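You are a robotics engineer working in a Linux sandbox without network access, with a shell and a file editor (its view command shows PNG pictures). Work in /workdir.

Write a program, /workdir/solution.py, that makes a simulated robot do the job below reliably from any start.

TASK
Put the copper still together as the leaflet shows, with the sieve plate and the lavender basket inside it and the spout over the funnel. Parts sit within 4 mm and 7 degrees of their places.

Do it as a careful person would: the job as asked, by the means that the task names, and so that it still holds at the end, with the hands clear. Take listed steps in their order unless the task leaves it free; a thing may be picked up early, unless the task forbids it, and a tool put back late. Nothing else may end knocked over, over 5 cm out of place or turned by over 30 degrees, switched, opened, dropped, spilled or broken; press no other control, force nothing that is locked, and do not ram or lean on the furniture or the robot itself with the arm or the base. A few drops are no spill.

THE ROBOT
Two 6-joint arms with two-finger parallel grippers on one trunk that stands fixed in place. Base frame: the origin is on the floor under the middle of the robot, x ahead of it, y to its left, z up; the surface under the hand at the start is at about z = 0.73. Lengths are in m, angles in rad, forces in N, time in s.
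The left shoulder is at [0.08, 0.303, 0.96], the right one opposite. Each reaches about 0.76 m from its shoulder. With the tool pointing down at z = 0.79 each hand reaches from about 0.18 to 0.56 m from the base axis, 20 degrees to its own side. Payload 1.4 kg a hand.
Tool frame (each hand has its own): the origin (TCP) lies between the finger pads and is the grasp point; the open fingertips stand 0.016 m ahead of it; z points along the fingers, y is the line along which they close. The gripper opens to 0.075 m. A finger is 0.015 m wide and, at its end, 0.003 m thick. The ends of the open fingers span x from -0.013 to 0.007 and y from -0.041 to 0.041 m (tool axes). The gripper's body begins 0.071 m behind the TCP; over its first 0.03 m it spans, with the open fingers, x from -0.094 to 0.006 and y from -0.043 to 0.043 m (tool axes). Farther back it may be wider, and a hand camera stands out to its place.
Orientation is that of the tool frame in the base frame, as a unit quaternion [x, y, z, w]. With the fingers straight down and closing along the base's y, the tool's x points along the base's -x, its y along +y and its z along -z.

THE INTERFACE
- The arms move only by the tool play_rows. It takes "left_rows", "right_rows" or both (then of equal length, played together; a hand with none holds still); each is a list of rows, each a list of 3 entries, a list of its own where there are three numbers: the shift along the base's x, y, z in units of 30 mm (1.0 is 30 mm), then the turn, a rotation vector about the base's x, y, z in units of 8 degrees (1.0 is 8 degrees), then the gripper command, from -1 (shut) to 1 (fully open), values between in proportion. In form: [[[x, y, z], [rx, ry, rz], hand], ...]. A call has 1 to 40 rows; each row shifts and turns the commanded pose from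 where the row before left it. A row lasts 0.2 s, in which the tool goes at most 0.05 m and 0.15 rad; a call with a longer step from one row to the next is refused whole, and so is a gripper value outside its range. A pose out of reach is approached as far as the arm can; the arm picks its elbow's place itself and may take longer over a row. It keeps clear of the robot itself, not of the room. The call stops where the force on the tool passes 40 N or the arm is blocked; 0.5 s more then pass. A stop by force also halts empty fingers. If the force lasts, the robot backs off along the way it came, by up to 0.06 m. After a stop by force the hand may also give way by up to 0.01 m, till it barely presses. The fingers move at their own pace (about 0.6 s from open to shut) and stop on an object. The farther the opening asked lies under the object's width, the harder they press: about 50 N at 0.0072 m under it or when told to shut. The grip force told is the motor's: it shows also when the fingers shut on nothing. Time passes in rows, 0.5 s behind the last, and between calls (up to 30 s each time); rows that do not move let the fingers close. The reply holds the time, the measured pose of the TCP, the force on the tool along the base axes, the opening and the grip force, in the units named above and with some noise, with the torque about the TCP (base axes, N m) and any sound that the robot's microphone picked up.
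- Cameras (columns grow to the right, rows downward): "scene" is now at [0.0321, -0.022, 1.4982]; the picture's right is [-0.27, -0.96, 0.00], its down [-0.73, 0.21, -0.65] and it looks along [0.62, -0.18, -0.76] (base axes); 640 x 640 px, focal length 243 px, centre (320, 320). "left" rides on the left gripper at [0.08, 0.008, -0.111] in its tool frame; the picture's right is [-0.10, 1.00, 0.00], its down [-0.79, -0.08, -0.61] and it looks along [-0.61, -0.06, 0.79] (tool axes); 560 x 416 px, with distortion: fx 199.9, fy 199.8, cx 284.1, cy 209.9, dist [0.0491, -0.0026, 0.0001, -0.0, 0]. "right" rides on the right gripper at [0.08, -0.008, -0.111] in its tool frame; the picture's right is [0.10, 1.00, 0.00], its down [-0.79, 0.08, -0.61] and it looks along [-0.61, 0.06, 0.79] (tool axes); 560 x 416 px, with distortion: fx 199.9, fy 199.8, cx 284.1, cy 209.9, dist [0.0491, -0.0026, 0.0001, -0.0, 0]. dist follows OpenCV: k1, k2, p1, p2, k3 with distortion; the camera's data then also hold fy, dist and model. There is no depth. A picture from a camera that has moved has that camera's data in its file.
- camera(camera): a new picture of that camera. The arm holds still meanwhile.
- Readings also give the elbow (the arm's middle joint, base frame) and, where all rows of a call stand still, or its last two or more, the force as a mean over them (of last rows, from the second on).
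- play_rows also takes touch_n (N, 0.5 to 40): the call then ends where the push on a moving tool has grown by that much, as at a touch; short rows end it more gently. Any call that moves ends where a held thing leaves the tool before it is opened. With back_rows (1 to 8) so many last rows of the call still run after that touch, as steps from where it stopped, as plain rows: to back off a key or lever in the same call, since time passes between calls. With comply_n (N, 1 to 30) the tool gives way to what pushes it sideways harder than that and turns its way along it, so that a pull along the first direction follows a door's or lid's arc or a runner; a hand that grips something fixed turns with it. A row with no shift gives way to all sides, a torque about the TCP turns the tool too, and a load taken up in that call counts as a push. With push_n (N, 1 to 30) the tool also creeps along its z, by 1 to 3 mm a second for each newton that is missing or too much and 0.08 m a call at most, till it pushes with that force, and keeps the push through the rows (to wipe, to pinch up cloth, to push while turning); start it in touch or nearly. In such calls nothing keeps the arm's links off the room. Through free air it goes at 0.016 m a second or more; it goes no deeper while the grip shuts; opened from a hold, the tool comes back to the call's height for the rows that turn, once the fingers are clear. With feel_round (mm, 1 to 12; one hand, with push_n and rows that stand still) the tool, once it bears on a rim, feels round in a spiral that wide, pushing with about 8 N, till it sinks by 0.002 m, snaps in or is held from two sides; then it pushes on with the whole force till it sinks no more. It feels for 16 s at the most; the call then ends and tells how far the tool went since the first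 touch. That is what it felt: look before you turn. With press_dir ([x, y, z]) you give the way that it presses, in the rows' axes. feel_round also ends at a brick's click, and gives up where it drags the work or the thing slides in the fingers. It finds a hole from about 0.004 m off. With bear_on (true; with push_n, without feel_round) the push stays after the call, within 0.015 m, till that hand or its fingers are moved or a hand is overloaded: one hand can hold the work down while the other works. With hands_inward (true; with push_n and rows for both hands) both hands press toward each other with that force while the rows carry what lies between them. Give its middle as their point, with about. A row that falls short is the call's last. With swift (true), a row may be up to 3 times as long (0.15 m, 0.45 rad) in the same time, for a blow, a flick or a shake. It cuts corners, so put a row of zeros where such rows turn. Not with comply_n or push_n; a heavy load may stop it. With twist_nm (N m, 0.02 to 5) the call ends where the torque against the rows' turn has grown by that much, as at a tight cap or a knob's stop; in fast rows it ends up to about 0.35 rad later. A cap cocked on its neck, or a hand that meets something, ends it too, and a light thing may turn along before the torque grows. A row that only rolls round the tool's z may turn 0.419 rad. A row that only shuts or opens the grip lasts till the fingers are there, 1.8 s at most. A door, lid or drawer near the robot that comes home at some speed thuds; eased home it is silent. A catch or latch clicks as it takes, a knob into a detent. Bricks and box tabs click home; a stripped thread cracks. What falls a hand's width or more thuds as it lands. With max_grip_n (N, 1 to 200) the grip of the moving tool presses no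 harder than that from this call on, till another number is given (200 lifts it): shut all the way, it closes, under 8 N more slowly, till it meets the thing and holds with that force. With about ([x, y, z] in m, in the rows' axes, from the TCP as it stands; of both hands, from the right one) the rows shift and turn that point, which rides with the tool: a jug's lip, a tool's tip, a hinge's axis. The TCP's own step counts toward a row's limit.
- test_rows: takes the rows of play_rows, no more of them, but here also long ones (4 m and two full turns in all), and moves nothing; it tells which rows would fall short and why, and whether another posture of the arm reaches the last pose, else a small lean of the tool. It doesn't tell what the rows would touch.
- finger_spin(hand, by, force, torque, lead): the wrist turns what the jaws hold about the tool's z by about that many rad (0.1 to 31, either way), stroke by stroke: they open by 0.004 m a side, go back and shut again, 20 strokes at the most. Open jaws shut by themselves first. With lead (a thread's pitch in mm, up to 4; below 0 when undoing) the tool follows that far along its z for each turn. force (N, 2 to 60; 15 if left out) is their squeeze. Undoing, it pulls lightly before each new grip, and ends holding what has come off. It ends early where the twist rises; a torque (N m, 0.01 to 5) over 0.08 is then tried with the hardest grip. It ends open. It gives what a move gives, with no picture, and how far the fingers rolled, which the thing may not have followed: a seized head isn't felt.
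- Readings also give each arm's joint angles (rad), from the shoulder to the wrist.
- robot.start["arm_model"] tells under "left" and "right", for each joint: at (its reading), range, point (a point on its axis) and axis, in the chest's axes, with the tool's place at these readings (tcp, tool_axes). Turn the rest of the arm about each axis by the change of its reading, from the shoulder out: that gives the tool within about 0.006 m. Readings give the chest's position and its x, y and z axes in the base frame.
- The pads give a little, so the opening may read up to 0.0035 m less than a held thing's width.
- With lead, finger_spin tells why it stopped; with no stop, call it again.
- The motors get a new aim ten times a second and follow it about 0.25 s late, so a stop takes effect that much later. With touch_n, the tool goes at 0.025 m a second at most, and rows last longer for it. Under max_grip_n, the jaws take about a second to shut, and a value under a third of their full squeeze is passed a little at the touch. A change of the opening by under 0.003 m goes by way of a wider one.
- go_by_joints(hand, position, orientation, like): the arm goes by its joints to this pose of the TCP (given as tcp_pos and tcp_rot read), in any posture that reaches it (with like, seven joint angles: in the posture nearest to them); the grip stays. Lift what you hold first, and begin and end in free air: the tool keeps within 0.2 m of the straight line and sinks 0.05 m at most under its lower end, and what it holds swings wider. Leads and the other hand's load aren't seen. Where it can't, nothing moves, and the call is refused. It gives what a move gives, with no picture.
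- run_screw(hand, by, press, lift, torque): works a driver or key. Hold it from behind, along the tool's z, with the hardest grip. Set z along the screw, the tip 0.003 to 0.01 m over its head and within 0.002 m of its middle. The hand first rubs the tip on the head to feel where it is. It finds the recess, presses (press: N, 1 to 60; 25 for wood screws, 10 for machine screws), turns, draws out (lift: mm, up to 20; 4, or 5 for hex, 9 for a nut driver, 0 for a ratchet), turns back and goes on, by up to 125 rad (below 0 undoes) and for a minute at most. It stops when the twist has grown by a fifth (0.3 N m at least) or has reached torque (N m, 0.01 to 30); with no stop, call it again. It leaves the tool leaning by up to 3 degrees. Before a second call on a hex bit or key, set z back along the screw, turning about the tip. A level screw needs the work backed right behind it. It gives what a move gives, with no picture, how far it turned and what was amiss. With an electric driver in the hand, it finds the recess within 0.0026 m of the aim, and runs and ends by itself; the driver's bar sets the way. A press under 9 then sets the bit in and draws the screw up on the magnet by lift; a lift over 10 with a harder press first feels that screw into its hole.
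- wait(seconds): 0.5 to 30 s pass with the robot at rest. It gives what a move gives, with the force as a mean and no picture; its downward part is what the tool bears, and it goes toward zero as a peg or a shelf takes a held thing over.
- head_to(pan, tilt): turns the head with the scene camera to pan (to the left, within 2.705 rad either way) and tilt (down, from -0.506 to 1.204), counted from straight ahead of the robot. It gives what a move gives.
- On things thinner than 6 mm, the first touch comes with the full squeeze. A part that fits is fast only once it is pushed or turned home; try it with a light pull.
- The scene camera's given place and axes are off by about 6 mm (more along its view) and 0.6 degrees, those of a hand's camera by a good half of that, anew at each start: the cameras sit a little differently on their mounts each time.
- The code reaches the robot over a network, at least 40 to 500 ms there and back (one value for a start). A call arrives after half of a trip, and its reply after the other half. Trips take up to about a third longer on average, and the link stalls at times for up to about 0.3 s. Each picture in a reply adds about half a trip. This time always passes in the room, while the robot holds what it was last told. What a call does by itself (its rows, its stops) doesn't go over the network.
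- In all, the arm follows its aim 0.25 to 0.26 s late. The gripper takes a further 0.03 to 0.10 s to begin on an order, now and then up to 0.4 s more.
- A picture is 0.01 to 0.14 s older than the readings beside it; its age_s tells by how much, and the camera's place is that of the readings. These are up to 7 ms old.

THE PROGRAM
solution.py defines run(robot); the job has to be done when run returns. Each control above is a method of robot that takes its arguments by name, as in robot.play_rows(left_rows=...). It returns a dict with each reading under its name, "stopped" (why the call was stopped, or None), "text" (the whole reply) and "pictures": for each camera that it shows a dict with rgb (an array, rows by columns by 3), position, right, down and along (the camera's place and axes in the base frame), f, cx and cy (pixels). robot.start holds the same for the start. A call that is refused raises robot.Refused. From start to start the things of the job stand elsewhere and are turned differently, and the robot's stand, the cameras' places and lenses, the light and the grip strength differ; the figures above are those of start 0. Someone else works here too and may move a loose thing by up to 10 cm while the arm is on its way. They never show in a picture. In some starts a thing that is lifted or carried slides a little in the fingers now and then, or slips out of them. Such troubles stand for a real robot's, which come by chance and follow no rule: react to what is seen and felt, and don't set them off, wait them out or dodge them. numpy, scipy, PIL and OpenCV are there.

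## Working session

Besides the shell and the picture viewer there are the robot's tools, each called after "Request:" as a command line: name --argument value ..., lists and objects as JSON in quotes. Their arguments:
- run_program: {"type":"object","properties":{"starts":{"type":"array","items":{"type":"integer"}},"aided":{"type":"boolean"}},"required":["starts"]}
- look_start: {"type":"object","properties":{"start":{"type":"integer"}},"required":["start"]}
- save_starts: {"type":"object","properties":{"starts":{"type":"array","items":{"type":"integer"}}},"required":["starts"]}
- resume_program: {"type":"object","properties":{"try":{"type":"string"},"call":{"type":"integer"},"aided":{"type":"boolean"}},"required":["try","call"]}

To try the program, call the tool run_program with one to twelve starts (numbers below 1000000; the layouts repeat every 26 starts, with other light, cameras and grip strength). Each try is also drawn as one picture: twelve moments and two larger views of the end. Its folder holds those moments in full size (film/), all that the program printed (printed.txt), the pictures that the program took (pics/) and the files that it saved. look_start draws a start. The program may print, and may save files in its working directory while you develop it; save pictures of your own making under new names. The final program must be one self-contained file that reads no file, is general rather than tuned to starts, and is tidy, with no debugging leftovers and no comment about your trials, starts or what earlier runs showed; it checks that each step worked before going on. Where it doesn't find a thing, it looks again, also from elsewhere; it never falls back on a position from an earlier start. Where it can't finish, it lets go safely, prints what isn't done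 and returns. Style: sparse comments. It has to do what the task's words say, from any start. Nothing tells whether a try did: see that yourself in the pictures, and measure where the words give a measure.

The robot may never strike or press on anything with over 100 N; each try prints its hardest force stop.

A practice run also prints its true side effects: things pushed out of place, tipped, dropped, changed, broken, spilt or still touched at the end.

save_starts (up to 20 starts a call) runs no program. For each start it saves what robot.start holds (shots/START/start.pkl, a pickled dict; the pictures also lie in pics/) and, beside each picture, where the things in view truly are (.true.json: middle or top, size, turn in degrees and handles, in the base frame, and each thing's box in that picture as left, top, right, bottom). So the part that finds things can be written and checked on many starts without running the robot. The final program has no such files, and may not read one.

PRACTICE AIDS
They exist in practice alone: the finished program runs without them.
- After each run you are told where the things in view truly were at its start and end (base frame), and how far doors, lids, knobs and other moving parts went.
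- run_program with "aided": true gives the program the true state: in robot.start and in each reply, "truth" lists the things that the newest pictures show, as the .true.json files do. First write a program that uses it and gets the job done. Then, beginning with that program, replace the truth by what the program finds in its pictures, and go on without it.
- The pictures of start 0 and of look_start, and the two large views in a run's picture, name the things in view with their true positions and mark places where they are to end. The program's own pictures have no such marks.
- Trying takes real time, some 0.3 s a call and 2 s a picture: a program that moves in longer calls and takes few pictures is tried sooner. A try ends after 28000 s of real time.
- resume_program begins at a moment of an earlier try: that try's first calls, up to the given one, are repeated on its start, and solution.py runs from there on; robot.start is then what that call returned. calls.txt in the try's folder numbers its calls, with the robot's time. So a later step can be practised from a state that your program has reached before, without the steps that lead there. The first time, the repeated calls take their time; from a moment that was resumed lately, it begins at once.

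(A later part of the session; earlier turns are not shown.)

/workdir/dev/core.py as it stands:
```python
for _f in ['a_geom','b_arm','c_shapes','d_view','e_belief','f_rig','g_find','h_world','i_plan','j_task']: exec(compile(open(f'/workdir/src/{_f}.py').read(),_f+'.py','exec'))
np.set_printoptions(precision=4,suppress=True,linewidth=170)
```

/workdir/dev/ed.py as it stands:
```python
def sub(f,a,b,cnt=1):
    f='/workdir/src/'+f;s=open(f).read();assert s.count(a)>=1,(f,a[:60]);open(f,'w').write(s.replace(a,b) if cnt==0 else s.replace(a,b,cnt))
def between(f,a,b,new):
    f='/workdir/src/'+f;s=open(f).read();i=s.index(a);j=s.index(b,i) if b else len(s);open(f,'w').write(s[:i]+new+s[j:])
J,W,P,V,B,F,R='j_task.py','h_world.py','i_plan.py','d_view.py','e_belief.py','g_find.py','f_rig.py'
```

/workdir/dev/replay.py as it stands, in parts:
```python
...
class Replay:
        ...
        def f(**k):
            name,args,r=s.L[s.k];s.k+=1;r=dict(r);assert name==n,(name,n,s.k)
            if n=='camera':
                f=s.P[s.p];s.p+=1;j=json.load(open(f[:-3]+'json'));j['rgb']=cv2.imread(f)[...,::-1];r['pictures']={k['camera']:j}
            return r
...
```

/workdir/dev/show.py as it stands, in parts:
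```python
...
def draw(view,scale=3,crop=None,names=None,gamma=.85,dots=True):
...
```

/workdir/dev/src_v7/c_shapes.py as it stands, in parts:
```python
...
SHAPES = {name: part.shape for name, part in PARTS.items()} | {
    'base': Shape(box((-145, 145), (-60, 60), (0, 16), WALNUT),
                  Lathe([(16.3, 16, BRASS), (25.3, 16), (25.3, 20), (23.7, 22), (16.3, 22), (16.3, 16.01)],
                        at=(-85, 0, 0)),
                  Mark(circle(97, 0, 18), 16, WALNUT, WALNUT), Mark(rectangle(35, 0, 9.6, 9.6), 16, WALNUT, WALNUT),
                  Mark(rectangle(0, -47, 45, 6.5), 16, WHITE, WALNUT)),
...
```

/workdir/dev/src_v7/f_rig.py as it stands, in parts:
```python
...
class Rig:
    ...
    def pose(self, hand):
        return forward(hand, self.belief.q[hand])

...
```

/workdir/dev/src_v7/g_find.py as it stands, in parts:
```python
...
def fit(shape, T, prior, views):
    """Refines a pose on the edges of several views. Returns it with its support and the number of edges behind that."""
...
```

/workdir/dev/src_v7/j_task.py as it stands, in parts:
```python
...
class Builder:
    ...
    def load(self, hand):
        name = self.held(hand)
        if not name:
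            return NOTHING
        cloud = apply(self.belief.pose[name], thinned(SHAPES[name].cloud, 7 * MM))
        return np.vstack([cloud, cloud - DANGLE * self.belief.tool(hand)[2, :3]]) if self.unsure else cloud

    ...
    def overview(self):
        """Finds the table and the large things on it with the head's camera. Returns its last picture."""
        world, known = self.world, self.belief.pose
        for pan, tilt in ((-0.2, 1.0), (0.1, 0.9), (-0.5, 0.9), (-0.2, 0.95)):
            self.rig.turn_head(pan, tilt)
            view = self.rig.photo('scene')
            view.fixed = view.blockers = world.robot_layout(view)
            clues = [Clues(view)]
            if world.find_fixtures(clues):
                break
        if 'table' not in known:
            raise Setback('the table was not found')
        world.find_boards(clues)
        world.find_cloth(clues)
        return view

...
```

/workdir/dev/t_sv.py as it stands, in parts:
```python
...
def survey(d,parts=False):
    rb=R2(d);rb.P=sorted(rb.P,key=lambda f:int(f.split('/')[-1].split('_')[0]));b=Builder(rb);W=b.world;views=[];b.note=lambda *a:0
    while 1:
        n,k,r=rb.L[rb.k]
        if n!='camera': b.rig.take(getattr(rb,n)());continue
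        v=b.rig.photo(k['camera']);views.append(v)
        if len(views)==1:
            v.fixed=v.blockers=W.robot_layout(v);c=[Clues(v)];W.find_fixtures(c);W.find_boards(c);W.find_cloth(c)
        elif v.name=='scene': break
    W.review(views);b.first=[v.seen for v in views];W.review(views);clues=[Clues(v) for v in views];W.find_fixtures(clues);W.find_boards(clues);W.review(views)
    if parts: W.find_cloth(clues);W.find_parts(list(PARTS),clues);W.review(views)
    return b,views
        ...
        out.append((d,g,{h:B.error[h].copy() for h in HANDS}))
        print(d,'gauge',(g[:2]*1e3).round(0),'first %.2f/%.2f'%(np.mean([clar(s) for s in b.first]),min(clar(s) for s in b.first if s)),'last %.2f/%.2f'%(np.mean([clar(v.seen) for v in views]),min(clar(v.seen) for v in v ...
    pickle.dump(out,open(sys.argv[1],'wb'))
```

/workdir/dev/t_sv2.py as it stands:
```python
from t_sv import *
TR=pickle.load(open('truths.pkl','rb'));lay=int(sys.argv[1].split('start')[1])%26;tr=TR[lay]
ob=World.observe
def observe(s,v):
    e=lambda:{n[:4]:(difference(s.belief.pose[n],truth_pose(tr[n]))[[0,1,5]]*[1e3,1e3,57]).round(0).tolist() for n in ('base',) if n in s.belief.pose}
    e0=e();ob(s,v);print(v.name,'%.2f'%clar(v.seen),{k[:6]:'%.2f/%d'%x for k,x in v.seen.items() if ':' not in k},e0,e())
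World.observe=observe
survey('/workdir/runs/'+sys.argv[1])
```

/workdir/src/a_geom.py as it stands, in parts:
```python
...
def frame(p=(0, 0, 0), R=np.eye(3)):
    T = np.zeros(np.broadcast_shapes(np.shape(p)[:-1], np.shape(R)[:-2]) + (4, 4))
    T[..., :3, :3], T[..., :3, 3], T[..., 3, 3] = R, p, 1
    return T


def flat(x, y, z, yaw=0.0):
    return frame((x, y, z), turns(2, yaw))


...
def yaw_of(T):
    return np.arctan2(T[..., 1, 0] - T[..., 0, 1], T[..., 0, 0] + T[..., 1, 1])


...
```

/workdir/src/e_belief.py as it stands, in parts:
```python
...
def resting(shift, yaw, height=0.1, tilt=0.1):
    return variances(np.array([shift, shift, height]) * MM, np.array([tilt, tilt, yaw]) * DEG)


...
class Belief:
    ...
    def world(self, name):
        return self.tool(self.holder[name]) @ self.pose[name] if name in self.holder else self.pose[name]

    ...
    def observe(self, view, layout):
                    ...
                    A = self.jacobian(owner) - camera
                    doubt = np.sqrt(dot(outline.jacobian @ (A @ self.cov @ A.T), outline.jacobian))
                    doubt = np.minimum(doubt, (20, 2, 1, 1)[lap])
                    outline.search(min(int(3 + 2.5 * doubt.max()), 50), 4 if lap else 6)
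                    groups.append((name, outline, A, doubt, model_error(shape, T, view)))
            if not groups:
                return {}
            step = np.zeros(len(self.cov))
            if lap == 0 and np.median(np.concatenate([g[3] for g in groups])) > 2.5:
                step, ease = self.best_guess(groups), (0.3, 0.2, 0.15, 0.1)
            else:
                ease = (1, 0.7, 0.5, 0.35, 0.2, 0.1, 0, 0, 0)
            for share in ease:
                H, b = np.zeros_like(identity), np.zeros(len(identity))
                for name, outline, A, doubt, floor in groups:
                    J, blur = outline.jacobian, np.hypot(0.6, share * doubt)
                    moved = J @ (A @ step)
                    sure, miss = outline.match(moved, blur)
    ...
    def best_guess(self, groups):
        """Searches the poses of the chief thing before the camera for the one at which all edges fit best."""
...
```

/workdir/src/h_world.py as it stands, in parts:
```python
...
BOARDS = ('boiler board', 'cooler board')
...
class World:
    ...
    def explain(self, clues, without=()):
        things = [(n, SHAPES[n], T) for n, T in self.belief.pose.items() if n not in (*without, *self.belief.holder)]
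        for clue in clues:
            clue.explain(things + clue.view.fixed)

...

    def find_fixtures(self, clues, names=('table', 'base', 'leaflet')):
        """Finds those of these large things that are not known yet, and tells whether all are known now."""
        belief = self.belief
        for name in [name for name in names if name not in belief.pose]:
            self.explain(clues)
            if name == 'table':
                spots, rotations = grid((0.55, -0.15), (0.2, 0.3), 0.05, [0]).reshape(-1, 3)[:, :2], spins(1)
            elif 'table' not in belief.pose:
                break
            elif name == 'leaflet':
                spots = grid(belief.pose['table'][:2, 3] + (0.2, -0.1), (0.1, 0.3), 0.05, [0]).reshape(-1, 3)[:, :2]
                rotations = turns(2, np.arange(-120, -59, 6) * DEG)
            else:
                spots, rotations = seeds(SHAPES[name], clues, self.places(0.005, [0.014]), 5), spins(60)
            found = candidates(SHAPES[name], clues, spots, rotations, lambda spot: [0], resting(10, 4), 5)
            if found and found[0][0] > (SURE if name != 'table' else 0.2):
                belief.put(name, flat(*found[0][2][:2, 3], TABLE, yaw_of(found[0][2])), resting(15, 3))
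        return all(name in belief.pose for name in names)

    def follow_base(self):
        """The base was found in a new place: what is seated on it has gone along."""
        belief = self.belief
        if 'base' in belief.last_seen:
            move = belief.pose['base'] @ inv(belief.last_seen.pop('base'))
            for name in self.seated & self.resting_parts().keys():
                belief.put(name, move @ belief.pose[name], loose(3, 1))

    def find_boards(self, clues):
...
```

```bash
cd /workdir/dev; export OMP_NUM_THREADS=1 OPENBLAS_NUM_THREADS=1; python - <<'E'
from ed import *
sub(B,"""            if lap == 0 and np.median(np.concatenate([g[3] for g in groups])) > 2.5:
                step, ease = self.best_guess(groups), (0.3, 0.2, 0.15, 0.1)""","""            around = [g for g in groups if g[0] in self.pose and g[0] not in self.holder]
            if lap == 0 and around and np.median(np.concatenate([g[3] for g in around])) > 2.5:
                step, ease = self.best_guess(around), (0.3, 0.2, 0.15, 0.1)""")
E
rm /tmp/sv5_022_start15.pkl; python t_sv2.py 022_start15 | cut -c1-200 | head -16; (python t_sv5.py 30 $(cat runsA) > /tmp/o1.txt 2>&1 & python t_sv5.py 30 $(cat runsB) > /tmp/o2.txt 2>&1; wait); cat /tmp/o1.txt /tmp/o2.txt
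```

```text
scene 0.68 {'table': '0.66/222', 'base': '0.75/161', 'leafle': '0.67/185', 'boiler': '0.65/112', 'cooler': '0.66/121'} {'base': [27.0, -16.0, 0.0]} {'base': [28.0, -13.0, -0.0]}
left 0.67 {'table': '0.66/27', 'base': '0.78/164', 'leafle': '0.23/58', 'boiler': '0.70/187'} {'base': [28.0, -13.0, -0.0]} {'base': [15.0, -2.0, 1.0]}
left 0.59 {'table': '0.72/65', 'base': '0.78/85', 'leafle': '0.17/77', 'boiler': '0.64/136'} {'base': [15.0, -2.0, 1.0]} {'base': [13.0, -3.0, 0.0]}
left 0.49 {'table': '0.59/75', 'base': '0.73/8', 'leafle': '0.20/60', 'boiler': '0.60/82'} {'base': [13.0, -3.0, 0.0]} {'base': [13.0, -3.0, 0.0]}
left 0.54 {'table': '0.53/53', 'base': '0.80/119', 'leafle': '0.32/140', 'boiler': '0.73/54', 'cooler': '0.41/79'} {'base': [13.0, -3.0, 0.0]} {'base': [13.0, -3.0, 0.0]}
left 0.65 {'table': '0.53/60', 'base': '0.78/346', 'leafle': '0.36/108', 'boiler': '0.50/112', 'cooler': '0.70/116'} {'base': [13.0, -3.0, 0.0]} {'base': [13.0, -2.0, 0.0]}
left 0.63 {'table': '0.34/67', 'base': '0.76/251', 'leafle': '0.28/19', 'boiler': '0.58/155', 'cooler': '0.65/104'} {'base': [13.0, -2.0, 0.0]} {'base': [13.0, -2.0, 0.0]}
right 0.59 {'table': '0.22/53', 'base': '0.74/262', 'leafle': '0.44/76', 'boiler': '0.52/83', 'cooler': '0.56/177'} {'base': [13.0, -2.0, 0.0]} {'base': [9.0, -2.0, -0.0]}
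right 0.63 {'table': '0.51/39', 'base': '0.80/356', 'leafle': '0.31/137', 'boiler': '0.50/79', 'cooler': '0.63/154'} {'base': [9.0, -2.0, -0.0]} {'base': [9.0, -2.0, -0.0]}
right 0.52 {'table': '0.43/37', 'base': '0.82/89', 'leafle': '0.32/127', 'boiler': '0.73/31', 'cooler': '0.48/109'} {'base': [9.0, -2.0, -0.0]} {'base': [9.0, -2.0, -0.0]}
right 0.50 {'table': '0.14/30', 'leafle': '0.49/107', 'cooler': '0.59/121'} {'base': [9.0, -2.0, -0.0]} {'base': [9.0, -1.0, -0.0]}
right 0.49 {'table': '0.24/40', 'base': '0.50/36', 'leafle': '0.34/134', 'cooler': '0.68/169'} {'base': [9.0, -1.0, -0.0]} {'base': [9.0, -1.0, -0.0]}
right 0.54 {'table': '0.17/34', 'base': '0.72/108', 'leafle': '0.22/72', 'cooler': '0.61/212'} {'base': [9.0, -1.0, -0.0]} {'base': [9.0, -2.0, -0.0]}
scene 0.67 {'table': '0.66/219', 'base': '0.74/164', 'leafle': '0.62/216', 'boiler': '0.65/112', 'cooler': '0.68/133'} {'base': [9.0, -2.0, -0.0]} {'base': [9.0, -2.0, -0.0]}
scene 0.67 {'table': '0.67/220', 'base': '0.73/168', 'leafle': '0.64/219', 'boiler': '0.65/112', 'cooler': '0.64/127'} {'base': [9.0, -2.0, -0.0]} {'base': [12.0, -2.0, 0.0]}
left 0.62 {'table': '0.65/27', 'base': '0.77/168', 'leafle': '0.28/75', 'boiler': '0.62/188'} {'base': [12.0, -2.0, 0.0]} {'base': [11.0, -1.0, 0.0]}
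019_start0  | e0 c0.69/0.69 | e0 c0.70/0.69 | e0 c0.69/0.69 | e1 c0.63/0.62
019_start1  | e1 c0.61/0.59 | e1 c0.58/0.59 | e1 c0.66/0.59 | e1 c0.70/0.69
019_start12  | e2 c0.62/0.63 | e1 c0.63/0.63 | e2 c0.62/0.63 | e2 c0.63/0.64
019_start13  | e4 c0.61/0.61 | e1 c0.62/0.61 | e3 c0.58/0.61 | e1 c0.68/0.68
019_start14  | e1 c0.65/0.65 | e2 c0.66/0.65 | e1 c0.66/0.65 | e1 c0.72/0.71
019_start3  | e2 c0.61/0.59 | e3 c0.60/0.59 | e2 c0.60/0.59 | e1 c0.70/0.68
019_start8  | e1 c0.63/0.62 | e1 c0.63/0.62 | e0 c0.63/0.62 | e0 c0.69/0.68
019_start9  | e3 c0.73/0.68 | e4 c0.58/0.68 | e5 c0.58/0.68 | e2 c0.69/0.68
022_start11  | e1 c0.69/0.68 | e1 c0.68/0.68 | e1 c0.69/0.68 | e0 c0.68/0.67
022_start15  | e1 c0.62/0.61 | e2 c0.64/0.61 | e3 c0.63/0.61 | e1 c0.59/0.59
022_start17  | e1 c0.66/0.65 | e1 c0.67/0.65 | e1 c0.66/0.65 | e0 c0.67/0.67
024_start10  | e1 c0.59/0.55 | e1 c0.58/0.55 | e1 c0.58/0.55 | e1 c0.62/0.64
024_start16  | e1 c0.66/0.71 | e1 c0.71/0.71 | e1 c0.68/0.71 | e0 c0.71/0.70
1.0 49.25039839744568
024_start18  | e1 c0.54/0.54 | e1 c0.55/0.54 | e1 c0.52/0.54 | e0 c0.64/0.63
024_start19  | e2 c0.66/0.61 | e2 c0.66/0.61 | e1 c0.66/0.61 | e0 c0.61/0.61
024_start20  | e1 c0.70/0.71 | e1 c0.71/0.71 | e1 c0.71/0.71 | e0 c0.68/0.68
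024_start21  | e1 c0.70/0.71 | e1 c0.70/0.71 | e1 c0.70/0.71 | e1 c0.61/0.64
024_start22  | e1 c0.66/0.61 | e1 c0.67/0.61 | e1 c0.66/0.61 | e0 c0.69/0.65
024_start23  | e1 c0.72/0.72 | e1 c0.71/0.72 | e2 c0.66/0.72 | e1 c0.64/0.66
025_start2  | e2 c0.60/0.59 | e2 c0.59/0.59 | e2 c0.58/0.59 | e1 c0.66/0.66
025_start24  | e1 c0.65/0.65 | e2 c0.67/0.65 | e1 c0.64/0.65 | e0 c0.68/0.66
025_start25  | e1 c0.67/0.67 | e1 c0.68/0.67 | e1 c0.67/0.67 | e1 c0.66/0.64
025_start4  | e2 c0.59/0.60 | e2 c0.59/0.60 | e2 c0.59/0.60 | e1 c0.65/0.64
025_start5  | e1 c0.65/0.63 | e1 c0.66/0.63 | e1 c0.64/0.63 | e1 c0.66/0.66
025_start6  | e4 c0.66/0.68 | e2 c0.63/0.68 | e2 c0.60/0.68 | e1 c0.68/0.66
026_start7  | e3 c0.55/0.57 | e1 c0.61/0.57 | e1 c0.63/0.57 | e1 c0.69/0.68
1.0 32.228917837142944
```

```bash
cd /workdir/dev; export OMP_NUM_THREADS=1 OPENBLAS_NUM_THREADS=1; python - <<'E'
from t_sv import *
b,views=survey('/workdir/runs/022_start15');B=b.belief
TR=pickle.load(open('truths.pkl','rb'));tr=TR[15]
for n in B.pose:
    print(n,B.pose[n][:3,3].round(4),yaw_of(B.pose[n])/DEG,tr.get(n,{}).get('centre'),tr.get(n,{}).get('yaw'))
print(list(tr))
for h in HANDS: e=B.error[h];print((e[ZEROS]/DEG).round(1),(e[STAND]*([1e3]*3+[57]*3)).round(1),(e[LENS]*([1e3]*3+[57]*3)).round(1))
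print((B.error['scene']*([1e3]*3+[57]*3)).round(1))
ims=[draw(views[k],2) for k in (4,9)]+[cv2.resize(draw(views[0],3)[300:1300,500:1850],(1120,832)),draw(views[11],2)]
cv2.imwrite('/workdir/pics/a.png',cv2.resize(np.vstack([np.hstack(ims[:2]),np.hstack(ims[2:])]),None,fx=.8,fy=.8,interpolation=cv2.INTER_AREA))
E
```

```text
relock 0.47 -> 0.48
table [ 0.5477 -0.023   0.7301] 0.1822418624659174 None None
base [ 0.4103 -0.0283  0.7299] -92.24856786869339 [0.403, -0.028, 0.741] -92.0
leaflet [ 0.6852 -0.2386  0.7297] -82.30475941446758 None None
boiler board [0.3923 0.2589 0.73  ] -90.07267626684147 [0.385, 0.26, 0.736] -90.0
cooler board [ 0.4272 -0.3258  0.7301] -87.52911834717574 [0.419, -0.325, 0.766] -87.0
['base', 'burner', 'stove', 'boiler', 'sieve', 'column', 'basket', 'helmet', 'pillar', 'flask', 'funnel', 'bucket', 'coil', 'swan', 'thermometer', 'boiler board', 'cooler board']
[ 0.4  0.1  1.8 -0.7 -1.8  0.8] [13.2  2.2  8.1  0.1  0.   0. ] [ 0.9  0.5 -7.4  0.   0.   0.1]
[-0.4 -0.4  0.1  0.8  0.8  1.5] [ 5.7  1.9 -1.8 -0.4 -0.3 -0. ] [-1.3  1.4  3.8  0.2  0.1 -0.1]
[ 1.4 22.1  2.3  0.1 -1.   0.3]
```

View /workdir/pics/a.png

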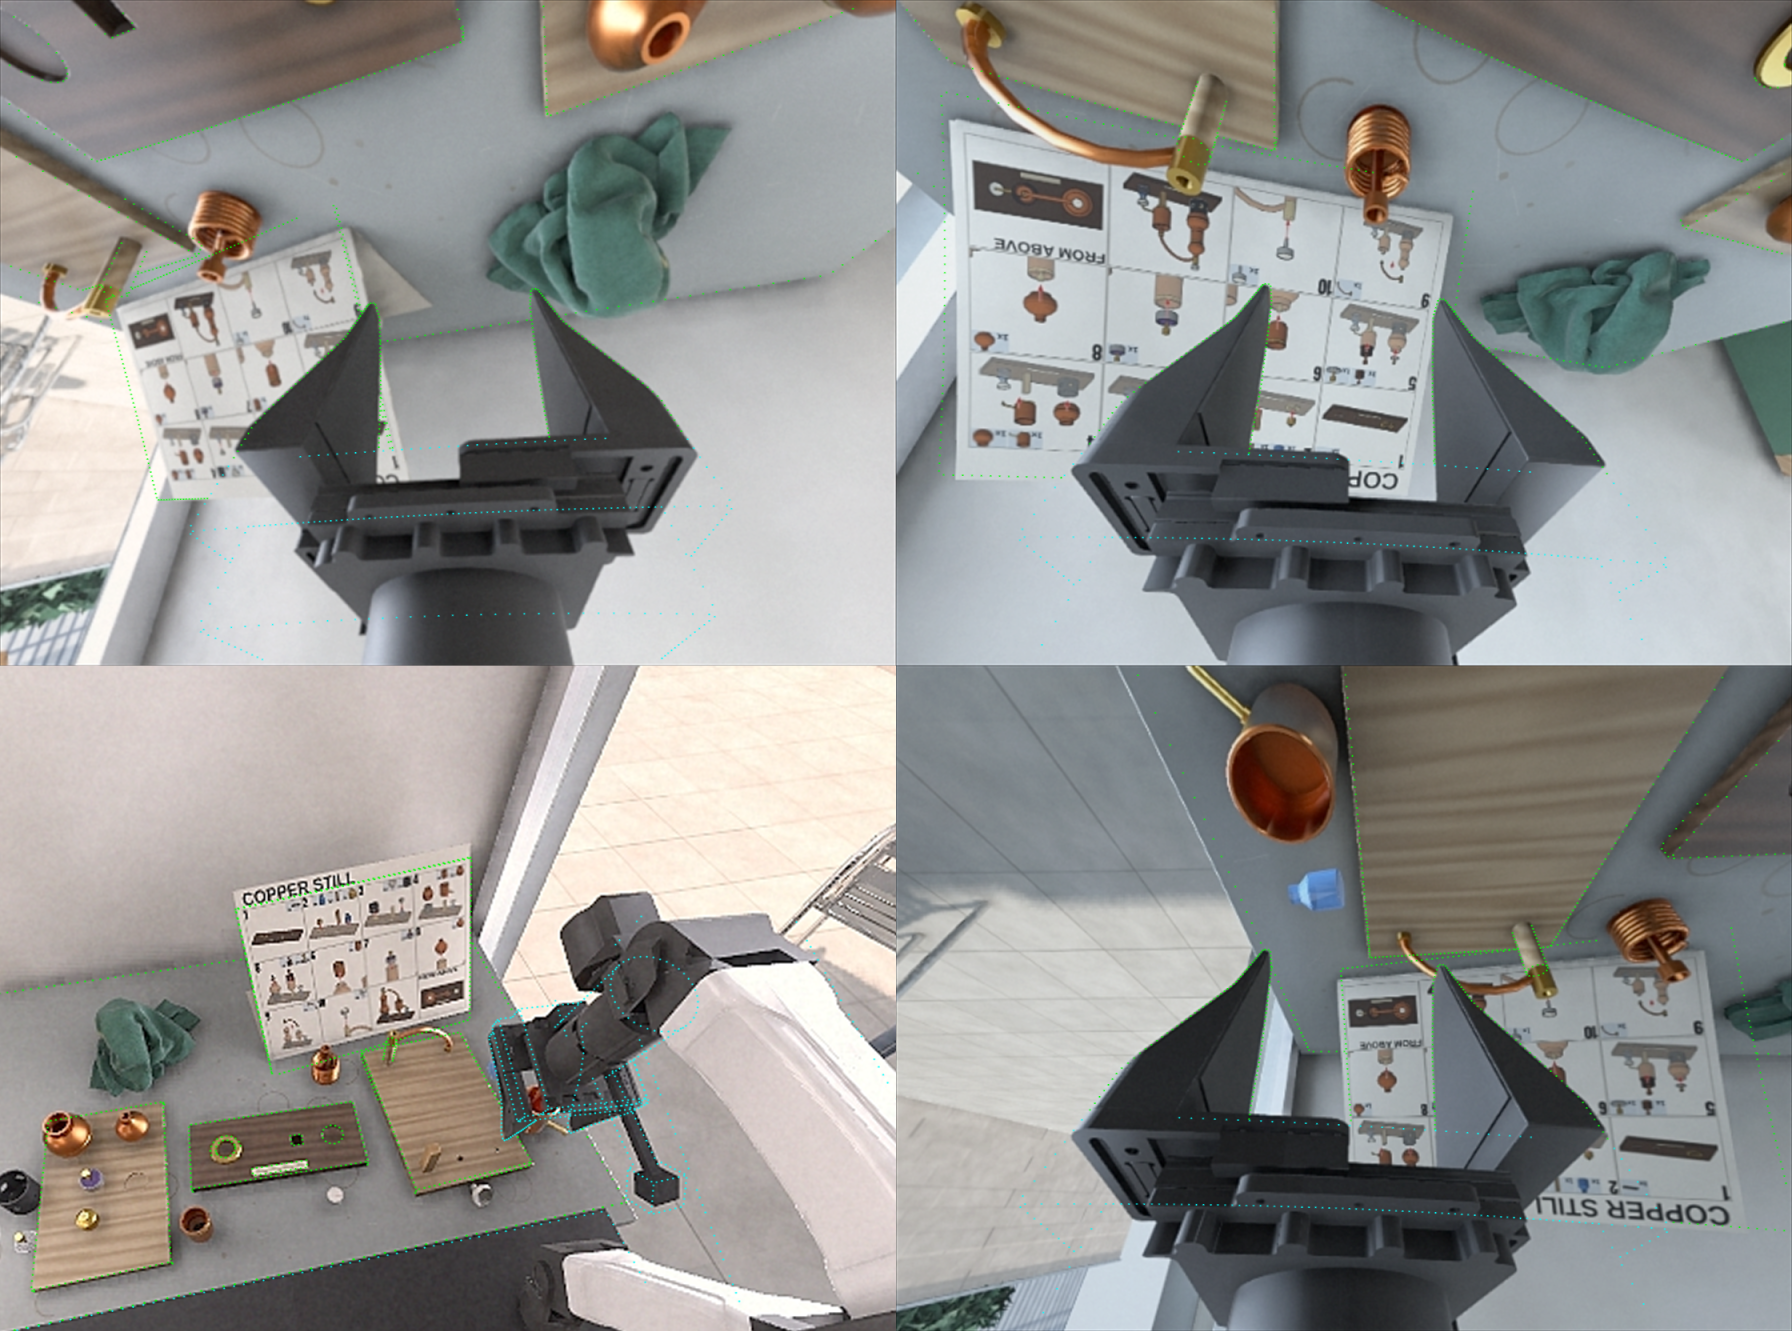

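```bash
cd /workdir/dev; export OMP_NUM_THREADS=1 OPENBLAS_NUM_THREADS=1; python - <<'E'
from ed import *
sub(W,'''    def find_fixtures(self, clues, names=('table', 'base', 'leaflet')):
        """Finds those of these large things that are not known yet, and tells whether all are known now."""
        belief = self.belief
        for name in [name for name in names if name not in belief.pose]:
            self.explain(clues)
''','''    def find_fixtures(self, clues, names=('table', 'base', 'leaflet')):
        """Finds the large things that are not known yet, and the leaflet anew. Tells whether all are known now."""
        belief = self.belief
        for name in [name for name in names if name not in belief.pose or name == 'leaflet']:
            self.explain(clues, [name])
''')
s=open('t_sv.py').read()
s=s.replace("""*[' | Z%s S%s%s'""","""' '.join('%s %.2f'%(n[:3],sum(v.seen[n][0]*v.seen[n][1] for v in views if n in v.seen)/(sum(v.seen[n][1] for v in views if n in v.seen)+1e-9)) for n in ('table','leaflet','base')+BOARDS),(B.error['scene']*([1e3]*3+[57]*3)).round(1),*[' | Z%s S%s%s'""").replace("for e in (B.error[h] for h in HANDS)]","for e in ()]")
open('t_sv.py','w').write(s)
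E
(python t_sv.py /tmp/svA.pkl $(cat runsA) > /tmp/o1.txt 2>&1 & python t_sv.py /tmp/svB.pkl $(cat runsB) > /tmp/o2.txt 2>&1; wait); cat /tmp/o1.txt /tmp/o2.txt
```

```text
019_start0 gauge [2. 2.] first 0.67/0.59 last 0.67/0.61 tab 0.66 lea 0.73 bas 0.78 boi 0.60 coo 0.59 [-1.1 10.2 10.6 -0.2 -0.3  0.4]
019_start1 gauge [-2.  4.] first 0.66/0.59 last 0.63/0.56 tab 0.63 lea 0.47 bas 0.71 boi 0.61 coo 0.66 [ 5.2 -2.1 -4.5 -0.4  0.  -0.5]
019_start12 gauge [-0.  1.] first 0.68/0.62 last 0.68/0.63 tab 0.61 lea 0.68 bas 0.74 boi 0.71 coo 0.60 [ 3.2  7.4  9.2  0.9 -0.5 -0. ]
019_start13 gauge [-1.  0.] first 0.67/0.58 last 0.66/0.57 tab 0.67 lea 0.68 bas 0.75 boi 0.57 coo 0.65 [-2.9  1.3  2.4 -0.6  1.2 -0.3]
019_start14 gauge [ 1. -2.] first 0.66/0.59 last 0.66/0.58 tab 0.68 lea 0.65 bas 0.77 boi 0.66 coo 0.59 [-7.4  8.3  3.2  0.   0.2 -0. ]
019_start3 gauge [-1.  1.] first 0.68/0.58 last 0.69/0.60 tab 0.65 lea 0.68 bas 0.74 boi 0.73 coo 0.63 [-0.4 -5.1  4.2 -0.6  0.8 -0.8]
relock 0.46 -> 0.47
019_start8 gauge [-1. -1.] first 0.61/0.46 last 0.67/0.59 tab 0.62 lea 0.66 bas 0.73 boi 0.65 coo 0.64 [ 0.1  7.5  3.7  0.1  0.1 -0.3]
019_start9 gauge [2. 1.] first 0.66/0.57 last 0.66/0.57 tab 0.67 lea 0.67 bas 0.76 boi 0.57 coo 0.62 [ 3.   2.6 18.3 -0.   0.3 -0.2]
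022_start11 gauge [ 2. -1.] first 0.67/0.57 last 0.68/0.59 tab 0.67 lea 0.67 bas 0.77 boi 0.65 coo 0.58 [ 5.4  5.7  9.8  0.5 -0.1  0.1]
relock 0.47 -> 0.48
022_start15 gauge [ 6. -0.] first 0.58/0.49 last 0.67/0.60 tab 0.56 lea 0.69 bas 0.76 boi 0.62 coo 0.67 [ 7.7 16.3  5.5 -0.4 -1.4  0.5]
022_start17 gauge [-2. -1.] first 0.69/0.62 last 0.69/0.61 tab 0.68 lea 0.67 bas 0.75 boi 0.67 coo 0.66 [-3.2 -5.3 11.4  0.2  0.8 -0. ]
024_start10 gauge [-1.  2.] first 0.65/0.54 last 0.65/0.55 tab 0.66 lea 0.70 bas 0.69 boi 0.62 coo 0.61 [ 3.8  0.7  6.5  0.1  0.4 -0.5]
024_start16 gauge [-0. -2.] first 0.67/0.58 last 0.67/0.59 tab 0.68 lea 0.71 bas 0.76 boi 0.67 coo 0.60 [-0.5  1.5 14.1  0.2 -0.3 -0.1]
024_start18 gauge [-1. -1.] first 0.64/0.54 last 0.64/0.55 tab 0.68 lea 0.76 bas 0.66 boi 0.61 coo 0.54 [-2.8  3.   1.7  0.6  0.2 -0.2]
024_start19 gauge [-4.  1.] first 0.69/0.60 last 0.68/0.58 tab 0.72 lea 0.71 bas 0.71 boi 0.65 coo 0.66 [-5.3  0.4 15.9  0.3  0.5  0.4]
024_start20 gauge [-0.  1.] first 0.69/0.63 last 0.69/0.63 tab 0.65 lea 0.73 bas 0.77 boi 0.65 coo 0.66 [ 2.3  0.7 -1.9  0.3  0.2  0.3]
024_start21 gauge [-0. -1.] first 0.68/0.63 last 0.68/0.60 tab 0.62 lea 0.73 bas 0.78 boi 0.68 coo 0.59 [ 5.9  1.6  5.  -0.1 -0.2 -0.1]
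024_start22 gauge [ 0. -2.] first 0.68/0.57 last 0.67/0.57 tab 0.69 lea 0.65 bas 0.76 boi 0.57 coo 0.66 [-7.4  5.8 -3.3  0.2  0.  -0.6]
024_start23 gauge [-1.  1.] first 0.66/0.53 last 0.63/0.50 tab 0.58 lea 0.50 bas 0.76 boi 0.65 coo 0.57 [-1.7  5.4 12.1  0.8 -0.3 -0. ]
025_start2 gauge [0. 0.] first 0.67/0.62 last 0.67/0.58 tab 0.69 lea 0.75 bas 0.71 boi 0.64 coo 0.59 [-4.6  1.5 15.6  0.1  0.1 -0.6]
025_start24 gauge [ 1. -0.] first 0.65/0.56 last 0.65/0.55 tab 0.46 lea 0.73 bas 0.74 boi 0.60 coo 0.60 [-0.9 -0.5  3.5  0.   0.3  0.4]
025_start25 gauge [-1.  1.] first 0.67/0.60 last 0.67/0.58 tab 0.62 lea 0.69 bas 0.71 boi 0.72 coo 0.64 [ 4.2  1.3 12.9 -0.2 -0.1  0.4]
025_start4 gauge [1. 1.] first 0.65/0.53 last 0.66/0.57 tab 0.68 lea 0.66 bas 0.74 boi 0.62 coo 0.59 [-3.5  2.7 16.5  0.1  0.3  0. ]
025_start5 gauge [-1.  1.] first 0.68/0.62 last 0.68/0.62 tab 0.69 lea 0.74 bas 0.74 boi 0.58 coo 0.66 [ 2.8 -2.7  9.1  0.1  0.  -0.2]
025_start6 gauge [2. 1.] first 0.68/0.63 last 0.69/0.65 tab 0.60 lea 0.74 bas 0.76 boi 0.71 coo 0.61 [3.9 9.2 7.3 0.1 0.2 0.3]
026_start7 gauge [-2.  1.] first 0.68/0.59 last 0.69/0.60 tab 0.72 lea 0.76 bas 0.74 boi 0.55 coo 0.67 [-5.1  0.  15.3  0.   0.4 -0.2]
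```

```bash
cd /workdir/dev; export OMP_NUM_THREADS=1 OPENBLAS_NUM_THREADS=1; python - <<'E'
from ed import *
sub(W,'''        """Finds the large things that are not known yet, and the leaflet anew. Tells whether all are known now."""
        belief = self.belief
        for name in [name for name in names if name not in belief.pose or name == 'leaflet']:
            self.explain(clues, [name])
''','''        """Finds those of these large things that are not known yet, and tells whether all are known now."""
        belief = self.belief
        for name in [name for name in names if name not in belief.pose]:
            self.explain(clues)
''')
sub(W,'''    def follow_base(self):''','''    def refit_leaflet(self, clues):
        """From one side alone, a printed line may have been taken for the leaflet's edge."""
        pose, views = self.belief.pose, [clue.view for clue in clues]
        if 'leaflet' in pose:
            self.explain(clues, ['leaflet'])
            starts = pose['leaflet'] @ frame(np.outer(np.arange(-3, 4) * 0.01, Y))
            T = max((fit(SHAPES['leaflet'], T, resting(10, 3), views) for T in starts), key=lambda f: f[1])[0]
            pose['leaflet'] = flat(*T[:2, 3], TABLE, yaw_of(T))

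    def follow_base(self):''')
sub(J,"        world.find_fixtures(clues)\n        world.find_boards(clues)\n        world.review","        world.find_fixtures(clues)\n        world.refit_leaflet(clues)\n        world.find_boards(clues)\n        world.review")
s=open('t_sv.py').read()
s=s.replace("W.find_fixtures(clues);W.find_boards(clues)","W.find_fixtures(clues);W.refit_leaflet(clues);W.find_boards(clues)")
open('t_sv.py','w').write(s)
E
python t_sv.py /tmp/svA.pkl 019_start1 022_start15 025_start24 > /tmp/o1.txt 2>&1 & python t_sv.py /tmp/svB.pkl 024_start23 019_start8 024_start18 > /tmp/o2.txt 2>&1; wait; cat /tmp/o1.txt /tmp/o2.txt; grep -n "leaflet\|'table'" ../src/c_shapes.py
```

```text
019_start1 gauge [-3.  3.] first 0.66/0.59 last 0.67/0.58 tab 0.66 lea 0.66 bas 0.72 boi 0.61 coo 0.66 [ 4.3  1.8 -3.  -0.2  0.2 -0.3]
relock 0.47 -> 0.48
022_start15 gauge [ 6. -0.] first 0.58/0.49 last 0.67/0.60 tab 0.56 lea 0.69 bas 0.76 boi 0.62 coo 0.67 [ 7.7 16.5  5.6 -0.4 -1.4  0.5]
025_start24 gauge [ 1. -0.] first 0.65/0.56 last 0.65/0.54 tab 0.51 lea 0.73 bas 0.74 boi 0.59 coo 0.59 [-1.9 -0.2  3.7  0.   0.4  0.4]
024_start23 gauge [-2.  1.] first 0.66/0.53 last 0.66/0.54 tab 0.58 lea 0.69 bas 0.77 boi 0.66 coo 0.57 [ 0.8  5.2 11.7  0.8 -0.4  0.2]
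relock 0.46 -> 0.47
019_start8 gauge [-1. -2.] first 0.61/0.46 last 0.67/0.59 tab 0.62 lea 0.66 bas 0.73 boi 0.65 coo 0.64 [ 0.6  6.8  3.7  0.1  0.1 -0.3]
024_start18 gauge [-1. -1.] first 0.64/0.54 last 0.64/0.55 tab 0.68 lea 0.76 bas 0.66 boi 0.61 coo 0.54 [-2.9  2.9  1.7  0.6  0.2 -0.2]
15:# A grip is a stretch of an axis and the width round it. The parts are listed in the leaflet's order.
77:    'leaflet': Shape(Hull([(x, y, z) for x in (-210, 210) for y, z in ((-96, 0), (-92, 0), (44, 264), (40, 265))], ANY),
79:    'table': Shape(Hull([(x, y, z) for x, y in rectangle(0, 0, 350, 530) for z in (0, -0.1)], GREY), step=0.05),
```

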